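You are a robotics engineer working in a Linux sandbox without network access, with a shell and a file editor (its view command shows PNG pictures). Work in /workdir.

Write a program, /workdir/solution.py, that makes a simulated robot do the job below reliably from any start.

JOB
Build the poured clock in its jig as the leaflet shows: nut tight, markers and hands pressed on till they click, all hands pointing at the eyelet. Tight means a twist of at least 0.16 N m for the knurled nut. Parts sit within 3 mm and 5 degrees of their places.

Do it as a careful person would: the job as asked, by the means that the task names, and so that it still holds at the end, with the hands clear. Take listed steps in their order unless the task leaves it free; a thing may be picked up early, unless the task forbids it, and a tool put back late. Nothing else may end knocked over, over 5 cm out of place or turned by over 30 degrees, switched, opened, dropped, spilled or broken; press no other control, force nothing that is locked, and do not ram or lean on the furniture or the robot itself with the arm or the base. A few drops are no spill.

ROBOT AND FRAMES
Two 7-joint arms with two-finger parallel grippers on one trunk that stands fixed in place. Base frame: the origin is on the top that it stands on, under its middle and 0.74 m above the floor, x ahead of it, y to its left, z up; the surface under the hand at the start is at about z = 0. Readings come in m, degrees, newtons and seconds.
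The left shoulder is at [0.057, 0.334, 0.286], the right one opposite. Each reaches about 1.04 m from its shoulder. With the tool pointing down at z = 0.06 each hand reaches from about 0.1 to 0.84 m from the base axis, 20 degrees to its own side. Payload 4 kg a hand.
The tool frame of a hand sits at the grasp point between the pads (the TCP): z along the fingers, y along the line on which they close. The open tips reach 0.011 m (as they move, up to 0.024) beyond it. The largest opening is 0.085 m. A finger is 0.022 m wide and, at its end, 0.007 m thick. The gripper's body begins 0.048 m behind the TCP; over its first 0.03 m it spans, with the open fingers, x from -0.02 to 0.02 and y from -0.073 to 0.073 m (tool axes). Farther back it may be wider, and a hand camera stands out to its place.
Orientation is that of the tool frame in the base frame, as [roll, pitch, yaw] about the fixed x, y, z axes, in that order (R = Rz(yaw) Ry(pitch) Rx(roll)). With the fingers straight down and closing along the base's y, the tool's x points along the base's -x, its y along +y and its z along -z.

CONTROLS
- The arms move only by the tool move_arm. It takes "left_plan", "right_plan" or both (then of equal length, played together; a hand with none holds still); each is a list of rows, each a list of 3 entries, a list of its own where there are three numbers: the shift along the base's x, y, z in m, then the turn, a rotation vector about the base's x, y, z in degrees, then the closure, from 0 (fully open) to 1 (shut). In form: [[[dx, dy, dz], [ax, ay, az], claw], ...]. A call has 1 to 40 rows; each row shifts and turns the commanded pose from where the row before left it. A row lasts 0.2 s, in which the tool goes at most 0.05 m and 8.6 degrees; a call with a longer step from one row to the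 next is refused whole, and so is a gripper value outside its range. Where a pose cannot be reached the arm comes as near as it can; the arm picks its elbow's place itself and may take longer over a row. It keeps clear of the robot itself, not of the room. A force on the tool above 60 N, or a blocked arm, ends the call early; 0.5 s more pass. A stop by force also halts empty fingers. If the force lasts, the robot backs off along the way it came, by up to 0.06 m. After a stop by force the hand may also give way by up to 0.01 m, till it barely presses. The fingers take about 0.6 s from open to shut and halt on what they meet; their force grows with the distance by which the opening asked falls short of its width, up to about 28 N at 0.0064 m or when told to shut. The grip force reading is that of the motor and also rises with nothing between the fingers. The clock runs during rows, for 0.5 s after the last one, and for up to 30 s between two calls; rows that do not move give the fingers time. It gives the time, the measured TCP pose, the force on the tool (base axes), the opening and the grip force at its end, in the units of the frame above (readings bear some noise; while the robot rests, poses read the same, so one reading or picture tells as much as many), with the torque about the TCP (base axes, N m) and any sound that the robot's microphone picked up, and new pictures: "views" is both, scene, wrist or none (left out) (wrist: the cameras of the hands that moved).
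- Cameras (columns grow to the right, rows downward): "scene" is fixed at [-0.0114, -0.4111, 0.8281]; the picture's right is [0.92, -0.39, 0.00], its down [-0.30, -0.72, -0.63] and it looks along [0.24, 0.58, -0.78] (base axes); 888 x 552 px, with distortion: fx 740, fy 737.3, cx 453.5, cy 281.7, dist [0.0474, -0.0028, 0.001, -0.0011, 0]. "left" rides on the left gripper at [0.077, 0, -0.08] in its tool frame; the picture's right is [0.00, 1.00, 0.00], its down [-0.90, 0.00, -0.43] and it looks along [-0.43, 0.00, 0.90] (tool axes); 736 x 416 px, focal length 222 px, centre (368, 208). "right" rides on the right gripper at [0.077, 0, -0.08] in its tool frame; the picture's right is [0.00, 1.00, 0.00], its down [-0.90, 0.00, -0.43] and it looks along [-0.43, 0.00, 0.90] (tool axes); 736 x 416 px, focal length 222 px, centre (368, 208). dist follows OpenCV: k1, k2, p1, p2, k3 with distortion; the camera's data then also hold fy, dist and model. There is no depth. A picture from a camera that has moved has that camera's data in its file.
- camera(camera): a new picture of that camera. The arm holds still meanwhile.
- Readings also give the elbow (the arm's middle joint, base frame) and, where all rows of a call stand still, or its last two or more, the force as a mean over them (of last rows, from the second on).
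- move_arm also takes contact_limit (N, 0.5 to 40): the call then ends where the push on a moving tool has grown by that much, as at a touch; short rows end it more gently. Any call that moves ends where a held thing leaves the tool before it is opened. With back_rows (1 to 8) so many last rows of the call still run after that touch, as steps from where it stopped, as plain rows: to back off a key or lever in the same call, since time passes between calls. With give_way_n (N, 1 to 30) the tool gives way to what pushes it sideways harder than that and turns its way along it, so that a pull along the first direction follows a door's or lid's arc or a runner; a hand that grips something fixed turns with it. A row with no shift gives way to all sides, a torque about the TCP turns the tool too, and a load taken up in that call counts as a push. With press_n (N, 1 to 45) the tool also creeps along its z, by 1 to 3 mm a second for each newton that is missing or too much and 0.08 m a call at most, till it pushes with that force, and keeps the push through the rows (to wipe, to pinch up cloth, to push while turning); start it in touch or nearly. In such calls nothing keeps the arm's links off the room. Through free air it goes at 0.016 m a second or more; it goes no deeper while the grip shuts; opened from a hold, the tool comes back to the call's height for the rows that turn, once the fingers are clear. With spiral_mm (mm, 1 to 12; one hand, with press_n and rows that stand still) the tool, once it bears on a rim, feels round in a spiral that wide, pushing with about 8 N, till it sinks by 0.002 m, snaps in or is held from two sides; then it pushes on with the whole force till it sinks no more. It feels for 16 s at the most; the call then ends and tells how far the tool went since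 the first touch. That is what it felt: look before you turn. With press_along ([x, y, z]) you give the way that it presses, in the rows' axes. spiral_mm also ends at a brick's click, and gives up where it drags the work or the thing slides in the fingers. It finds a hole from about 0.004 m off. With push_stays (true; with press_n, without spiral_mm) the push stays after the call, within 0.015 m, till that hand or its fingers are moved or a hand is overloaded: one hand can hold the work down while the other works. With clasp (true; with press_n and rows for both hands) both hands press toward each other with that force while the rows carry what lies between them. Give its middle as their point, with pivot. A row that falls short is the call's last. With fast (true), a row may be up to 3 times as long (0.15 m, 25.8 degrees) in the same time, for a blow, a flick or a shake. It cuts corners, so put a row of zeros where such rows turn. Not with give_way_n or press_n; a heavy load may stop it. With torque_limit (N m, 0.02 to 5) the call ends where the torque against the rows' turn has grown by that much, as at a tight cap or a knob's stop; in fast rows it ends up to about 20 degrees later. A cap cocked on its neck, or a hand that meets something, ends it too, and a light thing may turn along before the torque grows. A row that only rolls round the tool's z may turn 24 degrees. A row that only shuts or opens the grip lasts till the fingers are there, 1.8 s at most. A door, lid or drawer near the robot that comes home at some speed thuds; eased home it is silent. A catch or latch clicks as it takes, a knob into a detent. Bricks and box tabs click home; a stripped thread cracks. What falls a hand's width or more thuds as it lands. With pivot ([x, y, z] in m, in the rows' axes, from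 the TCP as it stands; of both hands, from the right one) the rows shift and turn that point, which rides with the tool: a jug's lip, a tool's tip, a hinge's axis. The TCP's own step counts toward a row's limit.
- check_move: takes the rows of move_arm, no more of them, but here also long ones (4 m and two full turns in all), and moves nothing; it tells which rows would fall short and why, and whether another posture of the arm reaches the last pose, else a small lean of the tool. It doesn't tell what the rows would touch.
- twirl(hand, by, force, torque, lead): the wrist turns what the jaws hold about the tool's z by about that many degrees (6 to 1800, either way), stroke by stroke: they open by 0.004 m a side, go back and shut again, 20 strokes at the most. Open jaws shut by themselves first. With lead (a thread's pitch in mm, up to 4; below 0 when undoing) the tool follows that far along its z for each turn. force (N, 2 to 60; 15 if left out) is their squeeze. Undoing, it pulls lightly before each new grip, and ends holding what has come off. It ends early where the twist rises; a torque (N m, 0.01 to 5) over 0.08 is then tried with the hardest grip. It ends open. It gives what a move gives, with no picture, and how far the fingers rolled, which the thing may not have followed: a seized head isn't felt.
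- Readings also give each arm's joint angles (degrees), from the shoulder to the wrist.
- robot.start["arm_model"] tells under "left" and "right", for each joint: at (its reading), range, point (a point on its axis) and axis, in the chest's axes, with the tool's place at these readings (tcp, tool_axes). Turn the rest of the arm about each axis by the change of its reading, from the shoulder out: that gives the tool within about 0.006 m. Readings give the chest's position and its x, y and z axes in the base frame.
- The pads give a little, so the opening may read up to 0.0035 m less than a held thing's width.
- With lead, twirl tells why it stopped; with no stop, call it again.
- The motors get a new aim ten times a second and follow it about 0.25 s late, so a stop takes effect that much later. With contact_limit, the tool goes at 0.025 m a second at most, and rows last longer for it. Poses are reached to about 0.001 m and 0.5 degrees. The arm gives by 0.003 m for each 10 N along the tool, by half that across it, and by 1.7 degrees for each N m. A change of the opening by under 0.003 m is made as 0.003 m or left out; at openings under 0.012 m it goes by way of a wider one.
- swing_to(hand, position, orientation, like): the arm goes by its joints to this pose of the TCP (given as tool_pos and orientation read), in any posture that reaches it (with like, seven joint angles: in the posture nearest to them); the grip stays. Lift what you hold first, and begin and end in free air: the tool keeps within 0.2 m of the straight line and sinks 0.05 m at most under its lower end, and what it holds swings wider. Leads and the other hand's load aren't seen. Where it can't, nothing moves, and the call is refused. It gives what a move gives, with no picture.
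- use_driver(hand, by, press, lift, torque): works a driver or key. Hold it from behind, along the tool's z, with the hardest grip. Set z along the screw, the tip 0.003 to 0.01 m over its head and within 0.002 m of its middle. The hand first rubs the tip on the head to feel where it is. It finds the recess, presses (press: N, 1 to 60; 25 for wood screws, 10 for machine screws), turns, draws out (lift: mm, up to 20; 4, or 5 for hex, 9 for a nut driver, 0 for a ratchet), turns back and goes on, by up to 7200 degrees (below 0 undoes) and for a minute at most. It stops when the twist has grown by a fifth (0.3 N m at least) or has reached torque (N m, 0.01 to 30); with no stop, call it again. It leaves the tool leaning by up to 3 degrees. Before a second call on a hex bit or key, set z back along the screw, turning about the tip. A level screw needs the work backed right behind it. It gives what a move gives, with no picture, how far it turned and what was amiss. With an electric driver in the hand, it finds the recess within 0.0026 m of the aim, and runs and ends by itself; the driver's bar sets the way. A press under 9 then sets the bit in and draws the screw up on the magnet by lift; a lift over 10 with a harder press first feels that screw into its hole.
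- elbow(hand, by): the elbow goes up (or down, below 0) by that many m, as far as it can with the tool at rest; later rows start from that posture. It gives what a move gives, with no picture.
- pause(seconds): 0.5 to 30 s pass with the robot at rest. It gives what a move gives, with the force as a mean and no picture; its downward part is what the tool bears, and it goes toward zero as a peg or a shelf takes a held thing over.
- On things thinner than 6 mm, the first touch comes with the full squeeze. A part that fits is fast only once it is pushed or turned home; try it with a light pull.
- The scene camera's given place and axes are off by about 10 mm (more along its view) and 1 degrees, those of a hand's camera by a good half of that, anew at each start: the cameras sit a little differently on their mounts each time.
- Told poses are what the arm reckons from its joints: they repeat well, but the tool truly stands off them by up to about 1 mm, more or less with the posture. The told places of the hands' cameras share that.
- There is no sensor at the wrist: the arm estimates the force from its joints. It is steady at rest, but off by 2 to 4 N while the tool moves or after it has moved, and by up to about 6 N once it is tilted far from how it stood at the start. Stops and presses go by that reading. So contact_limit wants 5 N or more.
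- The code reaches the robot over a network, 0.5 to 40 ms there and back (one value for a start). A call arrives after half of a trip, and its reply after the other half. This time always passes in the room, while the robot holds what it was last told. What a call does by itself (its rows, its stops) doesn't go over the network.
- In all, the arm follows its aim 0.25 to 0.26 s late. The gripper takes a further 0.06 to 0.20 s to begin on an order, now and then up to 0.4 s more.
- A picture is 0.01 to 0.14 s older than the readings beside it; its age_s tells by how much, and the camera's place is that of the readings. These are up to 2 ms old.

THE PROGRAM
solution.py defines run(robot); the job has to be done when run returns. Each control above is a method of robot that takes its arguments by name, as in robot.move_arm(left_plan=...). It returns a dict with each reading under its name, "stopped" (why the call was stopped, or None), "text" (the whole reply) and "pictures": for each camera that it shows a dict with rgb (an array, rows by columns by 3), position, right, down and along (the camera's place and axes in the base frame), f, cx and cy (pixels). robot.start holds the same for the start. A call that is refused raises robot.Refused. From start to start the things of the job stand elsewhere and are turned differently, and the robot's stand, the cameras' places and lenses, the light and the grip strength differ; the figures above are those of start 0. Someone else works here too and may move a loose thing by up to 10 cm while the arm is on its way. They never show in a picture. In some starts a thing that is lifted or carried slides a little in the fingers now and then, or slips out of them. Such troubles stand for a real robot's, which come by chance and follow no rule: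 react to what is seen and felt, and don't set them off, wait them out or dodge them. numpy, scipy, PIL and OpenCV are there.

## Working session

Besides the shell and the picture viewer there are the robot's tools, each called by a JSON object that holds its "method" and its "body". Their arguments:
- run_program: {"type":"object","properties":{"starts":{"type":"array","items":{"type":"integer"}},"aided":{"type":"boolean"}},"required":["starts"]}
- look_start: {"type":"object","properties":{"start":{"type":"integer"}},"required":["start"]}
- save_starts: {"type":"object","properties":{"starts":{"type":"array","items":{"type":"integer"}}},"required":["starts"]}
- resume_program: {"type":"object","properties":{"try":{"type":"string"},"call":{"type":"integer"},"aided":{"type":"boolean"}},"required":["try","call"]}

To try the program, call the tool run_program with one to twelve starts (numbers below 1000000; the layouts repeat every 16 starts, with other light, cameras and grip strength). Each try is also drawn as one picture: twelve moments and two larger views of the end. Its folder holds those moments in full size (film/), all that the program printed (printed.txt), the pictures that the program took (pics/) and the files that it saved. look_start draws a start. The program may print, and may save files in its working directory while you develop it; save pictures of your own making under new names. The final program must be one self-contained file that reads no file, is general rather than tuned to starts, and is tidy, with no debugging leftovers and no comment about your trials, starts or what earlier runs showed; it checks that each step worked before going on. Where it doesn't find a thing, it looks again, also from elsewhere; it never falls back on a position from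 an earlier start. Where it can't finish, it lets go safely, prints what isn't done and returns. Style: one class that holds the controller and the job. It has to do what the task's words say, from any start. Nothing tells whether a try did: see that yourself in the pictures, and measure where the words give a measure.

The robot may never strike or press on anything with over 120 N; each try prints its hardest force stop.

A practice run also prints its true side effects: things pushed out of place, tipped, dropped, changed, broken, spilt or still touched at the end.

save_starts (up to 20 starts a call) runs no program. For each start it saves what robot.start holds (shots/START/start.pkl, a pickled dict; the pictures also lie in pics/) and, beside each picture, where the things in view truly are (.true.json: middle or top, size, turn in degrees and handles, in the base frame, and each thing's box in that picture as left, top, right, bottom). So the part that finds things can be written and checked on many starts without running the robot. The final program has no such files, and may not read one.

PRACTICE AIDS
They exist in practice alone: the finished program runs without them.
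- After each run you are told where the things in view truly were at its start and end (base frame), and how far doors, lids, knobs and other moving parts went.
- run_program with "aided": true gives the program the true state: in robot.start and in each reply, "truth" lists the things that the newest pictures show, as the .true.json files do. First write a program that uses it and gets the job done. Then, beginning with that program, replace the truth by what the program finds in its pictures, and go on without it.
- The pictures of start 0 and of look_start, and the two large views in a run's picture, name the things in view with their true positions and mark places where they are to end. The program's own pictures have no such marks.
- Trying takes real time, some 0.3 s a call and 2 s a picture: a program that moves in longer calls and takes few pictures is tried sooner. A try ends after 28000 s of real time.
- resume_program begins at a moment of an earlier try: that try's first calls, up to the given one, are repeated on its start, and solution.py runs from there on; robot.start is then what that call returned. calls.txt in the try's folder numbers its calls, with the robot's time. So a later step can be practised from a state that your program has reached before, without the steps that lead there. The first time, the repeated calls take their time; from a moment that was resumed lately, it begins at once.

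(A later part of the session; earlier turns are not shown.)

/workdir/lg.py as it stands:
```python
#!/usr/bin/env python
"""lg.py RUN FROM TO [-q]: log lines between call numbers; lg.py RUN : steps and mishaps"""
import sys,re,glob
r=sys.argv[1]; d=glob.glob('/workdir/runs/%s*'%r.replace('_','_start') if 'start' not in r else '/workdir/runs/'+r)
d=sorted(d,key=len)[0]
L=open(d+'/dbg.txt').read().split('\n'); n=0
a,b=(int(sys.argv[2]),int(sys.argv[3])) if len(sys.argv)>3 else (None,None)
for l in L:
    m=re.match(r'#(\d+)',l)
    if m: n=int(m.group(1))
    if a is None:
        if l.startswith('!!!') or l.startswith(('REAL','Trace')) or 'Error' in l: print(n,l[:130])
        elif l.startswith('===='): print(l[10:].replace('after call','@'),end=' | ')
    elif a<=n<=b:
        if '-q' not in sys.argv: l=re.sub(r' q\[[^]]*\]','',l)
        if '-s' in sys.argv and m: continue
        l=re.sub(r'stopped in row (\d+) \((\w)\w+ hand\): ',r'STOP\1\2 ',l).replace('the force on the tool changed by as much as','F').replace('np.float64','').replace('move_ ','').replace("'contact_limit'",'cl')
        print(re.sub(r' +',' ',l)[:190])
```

{"method": "run_program", "body": {"starts": [47,52,50,53,54,55,56,57,58,60], "aided": true}}

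```text
start 47: the program ran to its end; ended at 1227 s after 815 calls; force stops 1, the hardest at 67 N; side effects: none; picture: runs/036_start47/film.png
truly, at the start (base frame, m): clock movement middle [0.42, 0.243, 0.027], turned -138.0 degrees; poured clock face middle [0.256, 0.31, 0.048], turned -80.0 degrees; rubber washer middle [0.392, -0.088, 0.018], turned -105.0 degrees; steel washer middle [0.379, -0.139, 0.017], turned -105.0 degrees; large hour marker middle [0.153, 0.052, 0.008], turned 131.0 degrees; small hour marker middle [0.181, -0.049, 0.008], turned -57.0 degrees; small hour marker middle [0.268, -0.169, 0.016], turned -90.0 degrees; large hour marker middle [0.115, -0.243, 0.008], turned 2.0 degrees; small hour marker middle [0.371, -0.024, 0.008], turned -175.0 degrees; small hour marker middle [0.096, -0.07, 0.008], turned -48.0 degrees; large hour marker middle [0.116, -0.021, 0.008], turned -52.0 degrees; small hour marker middle [0.303, -0.163, 0.008], turned -69.0 degrees; small hour marker middle [0.151, -0.006, 0.008], turned -156.0 degrees; large hour marker middle [0.3, -0.127, 0.008], turned 109.0 degrees; small hour marker middle [0.192, -0.169, 0.016], turned -90.0 degrees; small hour marker middle [0.254, -0.245, 0.008], turned 160.0 degrees
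truly, at the end (base frame, m): poured clock face middle [0.265, 0.05, 0.05], turned -89.0 degrees; steel washer middle [0.265, 0.05, 0.054], turned -101.0 degrees; large hour marker middle [0.339, 0.051, 0.056], turned 129.0 degrees; small hour marker middle [0.303, -0.014, 0.056], turned -17.0 degrees; small hour marker middle [0.227, 0.113, 0.055], turned -89.0 degrees; large hour marker middle [0.264, 0.124, 0.056], turned 15.0 degrees; small hour marker middle [0.229, -0.015, 0.056], turned -7.0 degrees; small hour marker middle [0.201, 0.012, 0.056], turned -46.0 degrees; large hour marker middle [0.266, -0.024, 0.056], turned -52.0 degrees; small hour marker middle [0.2, 0.086, 0.055], turned -72.0 degrees; small hour marker middle [0.329, 0.014, 0.056], turned 145.0 degrees; large hour marker middle [0.191, 0.049, 0.055], turned 102.0 degrees; small hour marker middle [0.301, 0.114, 0.056], turned -90.0 degrees; small hour marker middle [0.328, 0.088, 0.056], turned 164.0 degrees; knurled nut middle [0.265, 0.05, 0.059], turned 12.0 degrees; hour hand middle [0.286, 0.051, 0.068], turned -89.0 degrees
Trying again: the large marker left the fingers.
Trying again: the small marker left the fingers.
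solution.py:1592: UserWarning: Gimbal lock detected. Setting third angle to zero since it is not possible to uniquely determine all angles.
  r = f(self, *a, **k)
The clock is built.

start 52: the program ran to its end; ended at 1156 s after 752 calls; force stops 0; side effects: none; picture: runs/036_start52/film.png
truly, at the start (base frame, m): clock movement middle [0.362, 0.389, 0.027], turned -57.0 degrees; poured clock face middle [0.33, 0.23, 0.048], turned -84.0 degrees; rubber washer middle [0.475, -0.075, 0.018], turned -94.0 degrees; steel washer middle [0.471, -0.127, 0.017], turned -94.0 degrees; large hour marker middle [0.149, 0.032, 0.008], turned 49.0 degrees; small hour marker middle [0.088, 0.009, 0.008], turned -97.0 degrees; small hour marker middle [0.323, -0.168, 0.016], turned -91.0 degrees; large hour marker middle [0.285, -0.205, 0.016], turned -10.0 degrees; small hour marker middle [0.325, -0.092, 0.016], turned -91.0 degrees; small hour marker middle [0.085, -0.049, 0.008], turned 19.0 degrees; large hour marker middle [0.135, -0.098, 0.008], turned 171.0 degrees; small hour marker middle [0.323, -0.206, 0.016], turned -91.0 degrees; small hour marker middle [0.283, -0.042, 0.008], turned -109.0 degrees; large hour marker middle [0.324, -0.13, 0.016], turned -91.0 degrees; small hour marker middle [0.182, -0.054, 0.008], turned 59.0 degrees; small hour marker middle [0.182, -0.165, 0.008], turned -128.0 degrees
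truly, at the end (base frame, m): poured clock face middle [0.315, 0.051, 0.05], turned -91.0 degrees; steel washer middle [0.315, 0.051, 0.054], turned -95.0 degrees; large hour marker middle [0.389, 0.05, 0.055], turned 26.0 degrees; small hour marker middle [0.251, 0.089, 0.055], turned -98.0 degrees; small hour marker middle [0.25, 0.015, 0.055], turned -91.0 degrees; large hour marker middle [0.316, 0.125, 0.055], turned -12.0 degrees; small hour marker middle [0.378, 0.013, 0.055], turned -92.0 degrees; small hour marker middle [0.279, 0.116, 0.055], turned 38.0 degrees; large hour marker middle [0.241, 0.052, 0.055], turned 170.0 degrees; small hour marker middle [0.379, 0.087, 0.055], turned -92.0 degrees; small hour marker middle [0.35, -0.013, 0.055], turned 161.0 degrees; large hour marker middle [0.313, -0.023, 0.055], turned -93.0 degrees; small hour marker middle [0.276, -0.012, 0.055], turned 61.0 degrees; small hour marker middle [0.353, 0.115, 0.055], turned -125.0 degrees; knurled nut middle [0.315, 0.051, 0.058], turned -110.0 degrees; hour hand middle [0.336, 0.05, 0.068], turned -90.0 degrees
Trying again: the movement does not go on.
Trying again: the movement does not go on.
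Trying again: the movement left the fingers.
Trying again: the nut left the fingers.
The clock is built.

start 50: the program ran to its end; ended at 816 s after 544 calls; force stops 0; side effects: none; picture: runs/036_start50/film.png
truly, at the start (base frame, m): clock movement middle [0.474, 0.228, 0.027], turned 110.0 degrees; poured clock face middle [0.278, 0.18, 0.048], turned -108.0 degrees; rubber washer middle [0.447, -0.118, 0.018], turned -67.0 degrees; steel washer middle [0.468, -0.166, 0.017], turned -67.0 degrees; large hour marker middle [0.176, -0.075, 0.008], turned 35.0 degrees; small hour marker middle [0.309, -0.101, 0.008], turned -50.0 degrees; small hour marker middle [0.317, -0.182, 0.016], turned -12.0 degrees; small hour marker middle [0.373, -0.104, 0.008], turned -59.0 degrees; small hour marker middle [0.161, -0.119, 0.008], turned 95.0 degrees; large hour marker middle [0.28, -0.219, 0.016], turned -90.0 degrees; small hour marker middle [0.374, -0.198, 0.008], turned 5.0 degrees; small hour marker middle [0.28, -0.143, 0.016], turned -90.0 degrees; large hour marker middle [0.362, -0.152, 0.008], turned -85.0 degrees; small hour marker middle [0.242, -0.219, 0.016], turned -90.0 degrees; small hour marker middle [0.28, -0.257, 0.016], turned -90.0 degrees; knurled nut middle [0.488, -0.214, 0.02], turned -67.0 degrees
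truly, at the end (base frame, m): poured clock face middle [0.316, 0.001, 0.05], turned -90.0 degrees; steel washer middle [0.315, 0.001, 0.054], turned -67.0 degrees; large hour marker middle [0.39, 0.0, 0.055], turned 34.0 degrees; small hour marker middle [0.278, -0.063, 0.055], turned 77.0 degrees; small hour marker middle [0.251, -0.036, 0.055], turned -13.0 degrees; large hour marker middle [0.316, 0.075, 0.055], turned -169.0 degrees; small hour marker middle [0.379, -0.037, 0.055], turned -60.0 degrees; small hour marker middle [0.252, 0.038, 0.055], turned 97.0 degrees; large hour marker middle [0.242, 0.001, 0.055], turned -91.0 degrees; small hour marker middle [0.279, 0.065, 0.055], turned 5.0 degrees; small hour marker middle [0.352, -0.064, 0.055], turned -90.0 degrees; large hour marker middle [0.315, -0.073, 0.055], turned -85.0 degrees; small hour marker middle [0.353, 0.064, 0.055], turned -90.0 degrees; small hour marker middle [0.38, 0.037, 0.055], turned -91.0 degrees; knurled nut middle [0.315, 0.001, 0.058], turned -93.0 degrees; hour hand middle [0.336, 0.001, 0.068], turned -90.0 degrees
The clock is built.

start 53: the program ran to its end; ended at 905 s after 595 calls; force stops 0; side effects: none; picture: runs/036_start53/film.png
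truly, at the start (base frame, m): clock movement middle [0.44, 0.138, 0.027], turned -103.0 degrees; poured clock face middle [0.197, 0.152, 0.048], turned -65.0 degrees; rubber washer middle [0.415, -0.185, 0.018], turned -75.0 degrees; steel washer middle [0.428, -0.235, 0.017], turned -75.0 degrees; large hour marker middle [0.242, -0.193, 0.016], turned -90.0 degrees; small hour marker middle [0.322, -0.143, 0.008], turned 12.0 degrees; small hour marker middle [0.318, -0.269, 0.016], turned -90.0 degrees; large hour marker middle [0.242, -0.307, 0.016], turned -90.0 degrees; small hour marker middle [0.275, -0.156, 0.008], turned 78.0 degrees; large hour marker middle [0.355, -0.163, 0.008], turned 116.0 degrees; small hour marker middle [0.384, -0.299, 0.006], turned -93.0 degrees; large hour marker middle [0.318, -0.231, 0.016], turned -90.0 degrees; small hour marker middle [0.242, -0.269, 0.016], turned -90.0 degrees; small hour marker middle [0.28, -0.307, 0.016], turned -90.0 degrees; knurled nut middle [0.441, -0.286, 0.02], turned -75.0 degrees; hour hand middle [0.451, -0.02, 0.017], turned -90.0 degrees
truly, at the end (base frame, m): poured clock face middle [0.315, -0.049, 0.05], turned -91.0 degrees; steel washer middle [0.315, -0.049, 0.054], turned -77.0 degrees; large hour marker middle [0.313, -0.123, 0.055], turned -90.0 degrees; small hour marker middle [0.351, -0.114, 0.055], turned 11.0 degrees; small hour marker middle [0.251, -0.011, 0.055], turned -91.0 degrees; large hour marker middle [0.316, 0.025, 0.055], turned -91.0 degrees; small hour marker middle [0.277, -0.112, 0.055], turned 178.0 degrees; small hour marker middle [0.378, -0.087, 0.055], turned -38.0 degrees; large hour marker middle [0.389, -0.05, 0.055], turned 155.0 degrees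; small hour marker middle [0.353, 0.014, 0.055], turned -26.0 degrees; small hour marker middle [0.25, -0.085, 0.055], turned -29.0 degrees; large hour marker middle [0.241, -0.048, 0.055], turned -91.0 degrees; small hour marker middle [0.279, 0.016, 0.055], turned -91.0 degrees; small hour marker middle [0.379, -0.013, 0.055], turned -91.0 degrees; knurled nut middle [0.315, -0.049, 0.058], turned -121.0 degrees; hour hand middle [0.336, -0.049, 0.068], turned -90.0 degrees
Trying again: the small marker left the fingers.
The clock is built.

start 54: the program ran to its end; ended at 1347 s after 844 calls; force stops 0; side effects: none; picture: runs/036_start54/film.png
truly, at the start (base frame, m): clock movement middle [0.486, 0.124, 0.027], turned 28.0 degrees; poured clock face middle [0.241, 0.031, 0.048], turned -54.0 degrees; rubber washer middle [0.39, -0.347, 0.018], turned -57.0 degrees; steel washer middle [0.418, -0.39, 0.017], turned -57.0 degrees; large hour marker middle [0.158, -0.258, 0.008], turned 138.0 degrees; small hour marker middle [0.195, -0.365, 0.008], turned -88.0 degrees; small hour marker middle [0.318, -0.419, 0.016], turned -90.0 degrees; large hour marker middle [0.149, -0.487, 0.008], turned 38.0 degrees; small hour marker middle [0.242, -0.293, 0.008], turned 129.0 degrees; small hour marker middle [0.132, -0.425, 0.008], turned 172.0 degrees; large hour marker middle [0.139, -0.337, 0.008], turned -48.0 degrees; small hour marker middle [0.318, -0.457, 0.016], turned -90.0 degrees; small hour marker middle [0.198, -0.276, 0.008], turned 117.0 degrees; large hour marker middle [0.318, -0.381, 0.016], turned -90.0 degrees; small hour marker middle [0.242, -0.419, 0.016], turned -90.0 degrees; small hour marker middle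 [0.28, -0.457, 0.016], turned -90.0 degrees
truly, at the end (base frame, m): poured clock face middle [0.315, -0.199, 0.05], turned -90.0 degrees; steel washer middle [0.315, -0.2, 0.054], turned -58.0 degrees; large hour marker middle [0.315, -0.273, 0.055], turned 156.0 degrees; small hour marker middle [0.352, -0.264, 0.055], turned -69.0 degrees; small hour marker middle [0.278, -0.263, 0.055], turned -29.0 degrees; large hour marker middle [0.316, -0.125, 0.055], turned 98.0 degrees; small hour marker middle [0.379, -0.163, 0.055], turned 149.0 degrees; small hour marker middle [0.353, -0.135, 0.055], turned 172.0 degrees; large hour marker middle [0.241, -0.199, 0.055], turned -45.0 degrees; small hour marker middle [0.251, -0.162, 0.055], turned -110.0 degrees; small hour marker middle [0.379, -0.237, 0.055], turned 97.0 degrees; large hour marker middle [0.389, -0.2, 0.055], turned -170.0 degrees; small hour marker middle [0.251, -0.236, 0.055], turned -130.0 degrees; small hour marker middle [0.279, -0.135, 0.055], turned -70.0 degrees; knurled nut middle [0.315, -0.199, 0.058], turned -83.0 degrees; hour hand middle [0.335, -0.199, 0.068], turned -90.0 degrees
The clock is built.

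start 55: the program ran to its end; ended at 1024 s after 625 calls; force stops 0; side effects: none; picture: runs/036_start55/film.png
truly, at the start (base frame, m): clock movement middle [0.505, 0.306, 0.027], turned -66.0 degrees; poured clock face middle [0.245, 0.224, 0.048], turned -86.0 degrees; rubber washer middle [0.454, -0.163, 0.018], turned -88.0 degrees; steel washer middle [0.456, -0.215, 0.017], turned -88.0 degrees; large hour marker middle [0.211, -0.131, 0.008], turned -90.0 degrees; small hour marker middle [0.164, -0.074, 0.008], turned -75.0 degrees; small hour marker middle [0.318, -0.219, 0.016], turned -90.0 degrees; large hour marker middle [0.242, -0.257, 0.016], turned -90.0 degrees; small hour marker middle [0.379, -0.093, 0.008], turned -173.0 degrees; small hour marker middle [0.242, -0.181, 0.016], turned -90.0 degrees; large hour marker middle [0.28, -0.219, 0.016], turned -90.0 degrees; small hour marker middle [0.318, -0.257, 0.016], turned -90.0 degrees; small hour marker middle [0.306, -0.095, 0.008], turned 7.0 degrees; large hour marker middle [0.35, -0.161, 0.008], turned 87.0 degrees; small hour marker middle [0.242, -0.219, 0.016], turned -90.0 degrees; knurled nut middle [0.458, -0.267, 0.02], turned -88.0 degrees
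truly, at the end (base frame, m): poured clock face middle [0.315, 0.001, 0.05], turned -90.0 degrees; steel washer middle [0.315, 0.001, 0.054], turned -57.0 degrees; large hour marker middle [0.389, 0.0, 0.055], turned -38.0 degrees; small hour marker middle [0.278, -0.063, 0.055], turned -76.0 degrees; small hour marker middle [0.251, 0.038, 0.055], turned -90.0 degrees; large hour marker middle [0.315, 0.075, 0.055], turned -91.0 degrees; small hour marker middle [0.379, -0.037, 0.055], turned -173.0 degrees; small hour marker middle [0.251, -0.036, 0.055], turned -90.0 degrees; large hour marker middle [0.241, 0.001, 0.055], turned -90.0 degrees; small hour marker middle [0.352, 0.065, 0.055], turned -89.0 degrees; small hour marker middle [0.352, -0.063, 0.055], turned 6.0 degrees; large hour marker middle [0.315, -0.073, 0.055], turned 112.0 degrees; small hour marker middle [0.278, 0.065, 0.055], turned -109.0 degrees; small hour marker middle [0.379, 0.037, 0.055], turned -56.0 degrees; knurled nut middle [0.315, 0.0, 0.058], turned -113.0 degrees; hour hand middle [0.335, 0.001, 0.068], turned -88.0 degrees
The clock is built.

start 56: the program ran to its end; ended at 1177 s after 714 calls; force stops 0; side effects: none; picture: runs/036_start56/film.png
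truly, at the start (base frame, m): clock movement middle [0.489, 0.139, 0.027], turned 41.0 degrees; poured clock face middle [0.301, 0.261, 0.048], turned -119.0 degrees; rubber washer middle [0.443, -0.119, 0.018], turned -70.0 degrees; steel washer middle [0.461, -0.168, 0.017], turned -70.0 degrees; large hour marker middle [0.074, -0.09, 0.008], turned 80.0 degrees; small hour marker middle [0.12, -0.071, 0.008], turned -82.0 degrees; small hour marker middle [0.323, -0.203, 0.016], turned -87.0 degrees; large hour marker middle [0.156, -0.332, 0.008], turned 148.0 degrees; small hour marker middle [0.32, -0.127, 0.016], turned -87.0 degrees; small hour marker middle [0.282, -0.166, 0.016], turned -93.0 degrees; large hour marker middle [0.106, -0.169, 0.008], turned 142.0 degrees; small hour marker middle [0.375, -0.265, 0.008], turned -64.0 degrees; small hour marker middle [0.17, -0.074, 0.008], turned 70.0 degrees; large hour marker middle [0.368, -0.162, 0.008], turned 146.0 degrees; small hour marker middle [0.243, -0.305, 0.007], turned 156.0 degrees; small hour marker middle [0.063, -0.145, 0.008], turned -167.0 degrees
truly, at the end (base frame, m): clock movement middle [0.315, 0.0, 0.055], turned 0.0 degrees; poured clock face middle [0.315, 0.0, 0.05], turned -89.0 degrees; steel washer middle [0.315, 0.0, 0.054], turned -71.0 degrees; large hour marker middle [0.316, -0.074, 0.055], turned 81.0 degrees; small hour marker middle [0.25, 0.035, 0.055], turned -82.0 degrees; small hour marker middle [0.251, -0.039, 0.055], turned -88.0 degrees; large hour marker middle [0.314, 0.074, 0.055], turned 109.0 degrees; small hour marker middle [0.38, -0.036, 0.055], turned -89.0 degrees; small hour marker middle [0.279, -0.065, 0.055], turned -92.0 degrees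; large hour marker middle [0.241, -0.002, 0.055], turned 164.0 degrees; small hour marker middle [0.277, 0.063, 0.055], turned -63.0 degrees; small hour marker middle [0.353, -0.064, 0.055], turned 70.0 degrees; large hour marker middle [0.389, 0.001, 0.055], turned -110.0 degrees; small hour marker middle [0.378, 0.038, 0.055], turned 20.0 degrees; small hour marker middle [0.351, 0.064, 0.055], turned -167.0 degrees; knurled nut middle [0.315, 0.0, 0.058], turned -94.0 degrees
The clock is built.

start 57: the program ran to its end; ended at 850 s after 560 calls; force stops 0; side effects: none; picture: runs/036_start57/film.png
truly, at the start (base frame, m): clock movement middle [0.444, 0.201, 0.027], turned -91.0 degrees; poured clock face middle [0.256, 0.246, 0.048], turned -121.0 degrees; rubber washer middle [0.428, -0.135, 0.018], turned -72.0 degrees; steel washer middle [0.444, -0.185, 0.017], turned -72.0 degrees; small hour marker middle [0.318, -0.219, 0.016], turned -90.0 degrees; large hour marker middle [0.249, -0.306, 0.008], turned -113.0 degrees; small hour marker middle [0.263, -0.103, 0.008], turned 162.0 degrees; small hour marker middle [0.201, -0.142, 0.008], turned 5.0 degrees; large hour marker middle [0.147, -0.189, 0.008], turned -40.0 degrees; small hour marker middle [0.318, -0.257, 0.016], turned -90.0 degrees; small hour marker middle [0.17, -0.112, 0.008], turned 74.0 degrees; large hour marker middle [0.318, -0.181, 0.016], turned -90.0 degrees; small hour marker middle [0.242, -0.219, 0.016], turned -90.0 degrees; small hour marker middle [0.31, -0.289, 0.008], turned 26.0 degrees; knurled nut middle [0.46, -0.234, 0.02], turned -72.0 degrees; hour hand middle [0.459, 0.079, 0.017], turned -86.0 degrees
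truly, at the end (base frame, m): poured clock face middle [0.315, 0.001, 0.05], turned -91.0 degrees; steel washer middle [0.314, 0.001, 0.054], turned -73.0 degrees; large hour marker middle [0.314, -0.073, 0.055], turned -101.0 degrees; small hour marker middle [0.25, -0.036, 0.055], turned -61.0 degrees; small hour marker middle [0.251, 0.038, 0.055], turned -91.0 degrees; large hour marker middle [0.315, 0.075, 0.055], turned 111.0 degrees; small hour marker middle [0.378, -0.037, 0.055], turned 171.0 degrees; small hour marker middle [0.351, -0.064, 0.055], turned 24.0 degrees; large hour marker middle [0.241, 0.002, 0.055], turned -40.0 degrees; small hour marker middle [0.352, 0.064, 0.055], turned -91.0 degrees; small hour marker middle [0.277, -0.063, 0.055], turned 70.0 degrees; large hour marker middle [0.389, 0.0, 0.055], turned -90.0 degrees; small hour marker middle [0.278, 0.065, 0.055], turned -91.0 degrees; small hour marker middle [0.379, 0.037, 0.055], turned 25.0 degrees; knurled nut middle [0.315, 0.0, 0.058], turned -95.0 degrees; hour hand middle [0.336, 0.0, 0.068], turned -91.0 degrees
The clock is built.

start 58: the program ran to its end; ended at 896 s after 588 calls; force stops 0; side effects: none; picture: runs/036_start58/film.png
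truly, at the start (base frame, m): clock movement middle [0.427, 0.268, 0.027], turned -77.0 degrees; poured clock face middle [0.265, 0.149, 0.048], turned -81.0 degrees; rubber washer middle [0.468, -0.209, 0.018], turned -85.0 degrees; steel washer middle [0.472, -0.261, 0.017], turned -85.0 degrees; large hour marker middle [0.189, -0.035, 0.008], turned 173.0 degrees; small hour marker middle [0.12, -0.066, 0.008], turned -121.0 degrees; small hour marker middle [0.407, -0.186, 0.008], turned 26.0 degrees; small hour marker middle [0.439, -0.147, 0.008], turned -94.0 degrees; small hour marker middle [0.242, -0.231, 0.016], turned -90.0 degrees; large hour marker middle [0.143, -0.161, 0.008], turned -8.0 degrees; small hour marker middle [0.411, -0.303, 0.008], turned -106.0 degrees; small hour marker middle [0.316, -0.144, 0.008], turned 64.0 degrees; large hour marker middle [0.318, -0.231, 0.016], turned -90.0 degrees; small hour marker middle [0.282, -0.368, 0.006], turned 0.0 degrees; knurled nut middle [0.477, -0.313, 0.02], turned -85.0 degrees; hour hand middle [0.461, 0.07, 0.017], turned -92.0 degrees
truly, at the end (base frame, m): poured clock face middle [0.315, -0.049, 0.05], turned -90.0 degrees; steel washer middle [0.315, -0.05, 0.054], turned -85.0 degrees; large hour marker middle [0.389, -0.05, 0.055], turned 173.0 degrees; small hour marker middle [0.251, -0.012, 0.055], turned -121.0 degrees; small hour marker middle [0.277, -0.113, 0.055], turned 28.0 degrees; large hour marker middle [0.315, 0.025, 0.055], turned -110.0 degrees; small hour marker middle [0.351, -0.113, 0.055], turned -96.0 degrees; small hour marker middle [0.251, -0.086, 0.055], turned -89.0 degrees; large hour marker middle [0.241, -0.048, 0.055], turned -8.0 degrees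; small hour marker middle [0.278, 0.015, 0.055], turned -127.0 degrees; small hour marker middle [0.379, -0.087, 0.055], turned 62.0 degrees; large hour marker middle [0.314, -0.123, 0.055], turned -110.0 degrees; small hour marker middle [0.352, 0.015, 0.055], turned -10.0 degrees; small hour marker middle [0.379, -0.013, 0.055], turned -48.0 degrees; knurled nut middle [0.314, -0.05, 0.058], turned -108.0 degrees; hour hand middle [0.335, -0.049, 0.068], turned -88.0 degrees
The clock is built.

start 60: the program ran to its end; ended at 830 s after 544 calls; force stops 0; side effects: none; picture: runs/036_start60/film.png
truly, at the start (base frame, m): clock movement middle [0.467, 0.155, 0.027], turned -153.0 degrees; poured clock face middle [0.308, 0.14, 0.048], turned -79.0 degrees; rubber washer middle [0.444, -0.17, 0.018], turned -74.0 degrees; steel washer middle [0.459, -0.22, 0.017], turned -74.0 degrees; small hour marker middle [0.199, -0.069, 0.008], turned 142.0 degrees; small hour marker middle [0.359, -0.313, 0.008], turned -165.0 degrees; large hour marker middle [0.165, -0.227, 0.008], turned -119.0 degrees; small hour marker middle [0.318, -0.193, 0.016], turned -90.0 degrees; small hour marker middle [0.329, -0.139, 0.008], turned -60.0 degrees; large hour marker middle [0.136, -0.189, 0.008], turned 141.0 degrees; small hour marker middle [0.318, -0.307, 0.016], turned -90.0 degrees; small hour marker middle [0.154, -0.076, 0.008], turned -147.0 degrees; large hour marker middle [0.384, -0.166, 0.008], turned 117.0 degrees; small hour marker middle [0.242, -0.269, 0.016], turned -90.0 degrees; small hour marker middle [0.28, -0.307, 0.016], turned -90.0 degrees; knurled nut middle [0.474, -0.27, 0.02], turned -74.0 degrees
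truly, at the end (base frame, m): clock movement middle [0.315, -0.049, 0.055], turned -90.0 degrees; poured clock face middle [0.315, -0.05, 0.05], turned -89.0 degrees; steel washer middle [0.314, -0.05, 0.054], turned -74.0 degrees; large hour marker middle [0.315, -0.124, 0.055], turned 18.0 degrees; small hour marker middle [0.379, -0.086, 0.055], turned 162.0 degrees; small hour marker middle [0.378, -0.012, 0.055], turned -165.0 degrees; large hour marker middle [0.314, 0.024, 0.055], turned -119.0 degrees; small hour marker middle [0.352, -0.114, 0.055], turned -90.0 degrees; small hour marker middle [0.251, -0.088, 0.055], turned -77.0 degrees; large hour marker middle [0.241, -0.051, 0.055], turned 141.0 degrees; small hour marker middle [0.277, 0.014, 0.055], turned -89.0 degrees; small hour marker middle [0.278, -0.115, 0.055], turned -148.0 degrees; large hour marker middle [0.389, -0.049, 0.055], turned 117.0 degrees; small hour marker middle [0.25, -0.014, 0.055], turned -90.0 degrees; small hour marker middle [0.351, 0.014, 0.055], turned -90.0 degrees; knurled nut middle [0.315, -0.049, 0.058], turned -96.0 degrees
The clock is built.
```

```bash
cd /workdir && ls && wc -l src/*.py
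```

```text
__pycache__
dev
dr.py
inv.sh
lg.py
mk.sh
pics
runs
shots
solution.py
src
src_v1
src_v2
src_v3
src_v4
st.py
start0
tl.py
v
  167 src/a_head.py
  158 src/b_camera.py
  145 src/c_shapes.py
  281 src/d_find.py
   89 src/e_grasps.py
  747 src/f_robot.py
 1587 total
```

```bash
cd /workdir && ./st.py 036 | head -120; ./lg.py 036_47
```

```text
036_start47 BUILT nut ..143S...........58S52S116S46S24S24S4S retries 5 | 339 top22T | 385 STOP | 385 THE LARGE MARKER LEFT THE FINGERS. | 433 swing | 473 None:large | 596 STOP | 596 THE SMALL MARKER LEFT THE FINGERS. | 651 swing
036_start50 BUILT nut ..............83S retries 5 | 310 STOP | 403 STOP | 421 STOP | 441 STOP
036_start52 BUILT nut ........35S.60S....150S retries 41 | 164 THE MOVEMENT DOES NOT GO ON. | 174 None:movement | 201 STOP | 244 THE MOVEMENT DOES NOT GO ON. | 260 STOP | 260 THE MOVEMENT LEFT THE FINGERS. | 306 STOP | 360 STOP | 360 THE NUT LEFT THE FINGERS. | 494 STOP | 587 STOP | 605 STOP | 623 STOP | 641 STOP | 693 STOP | 711 STOP | 729 STOP
036_start53 BUILT nut ..............67S retries 3 | 117 STOP | 117 THE SMALL MARKER LEFT THE FINGERS. | 396 top22T | 418 top22T | 570 STOP | 588 STOP
036_start54 BUILT nut ......43S..40S..45S...91S retries 8 | 141 swing | 326 None:large | 415 swing | 434 STOP | 489 top22T | 503 STOP | 513 top22T | 544 STOP | 583 top22T | 638 None:small | 669 None:small | 787 top22T | 801 STOP | 819 STOP | 837 STOP
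036_start55 BUILT nut .61S.............18S retries 11 | 122 STOP | 143 STOP | 360 None:large | 478 STOP | 512 STOP | 530 STOP | 548 STOP | 582 STOP | 600 STOP | 618 STOP
036_start56 BUILT nut ......92S.......137S retries 5 | 12 swing | 131 STOP | 174 STOP | 312 top22T | 335 None:large | 366 None:large | 416 STOP | 522 None:small | 612 None:small
036_start57 BUILT nut ...87S..........26S108S retries 5 | 12 swing | 172 STOP | 189 STOP | 331 STOP | 395 top22T | 409 STOP
036_start58 BUILT nut ..............79S retries 7 | 122 STOP | 403 STOP | 421 STOP | 439 STOP | 545 STOP | 563 STOP | 581 STOP
036_start60 BUILT nut ..............100S retries 8 | 181 STOP | 399 STOP | 417 STOP | 435 STOP | 503 STOP | 521 STOP
0 finding the kit @ 0 t=0 | 1 clearing round the jig @ 95 t=129 | 2 movement @ 95 t=129 | 3 rubber washer @ 116 t=202 | 4 face @ 135 t=227 | 5 steel washer @ 157 t=258 | 6 nut @ 180 t=296 | 7 tightening the nut @ 195 t=316 | 8 marker 12 @ 318 t=508 | 9 marker 3 @ 340 t=537 | 10 marker 6 @ 356 t=558 | 11 marker 9 @ 372 t=579 | 385 !!! Trying again: the large marker left the fingers.
12 marker 1 @ 573 t=848 | 13 marker 2 @ 589 t=870 | 596 !!! Trying again: the small marker left the fingers.
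14 marker 4 @ 625 t=923 | 15 marker 5 @ 669 t=995 | 16 marker 7 @ 685 t=1015 | 17 marker 8 @ 704 t=1061 | 18 marker 10 @ 720 t=1084 | 19 marker 11 @ 736 t=1107 | 20 hour hand @ 763 t=1157 | 21 minute hand @ 779 t=1184 | 22 second hand @ 795 t=1204 | 811 !!! The clock is built.
815 REAL 1939 s, cpu 247 s, 114 pics, 272 MB
```

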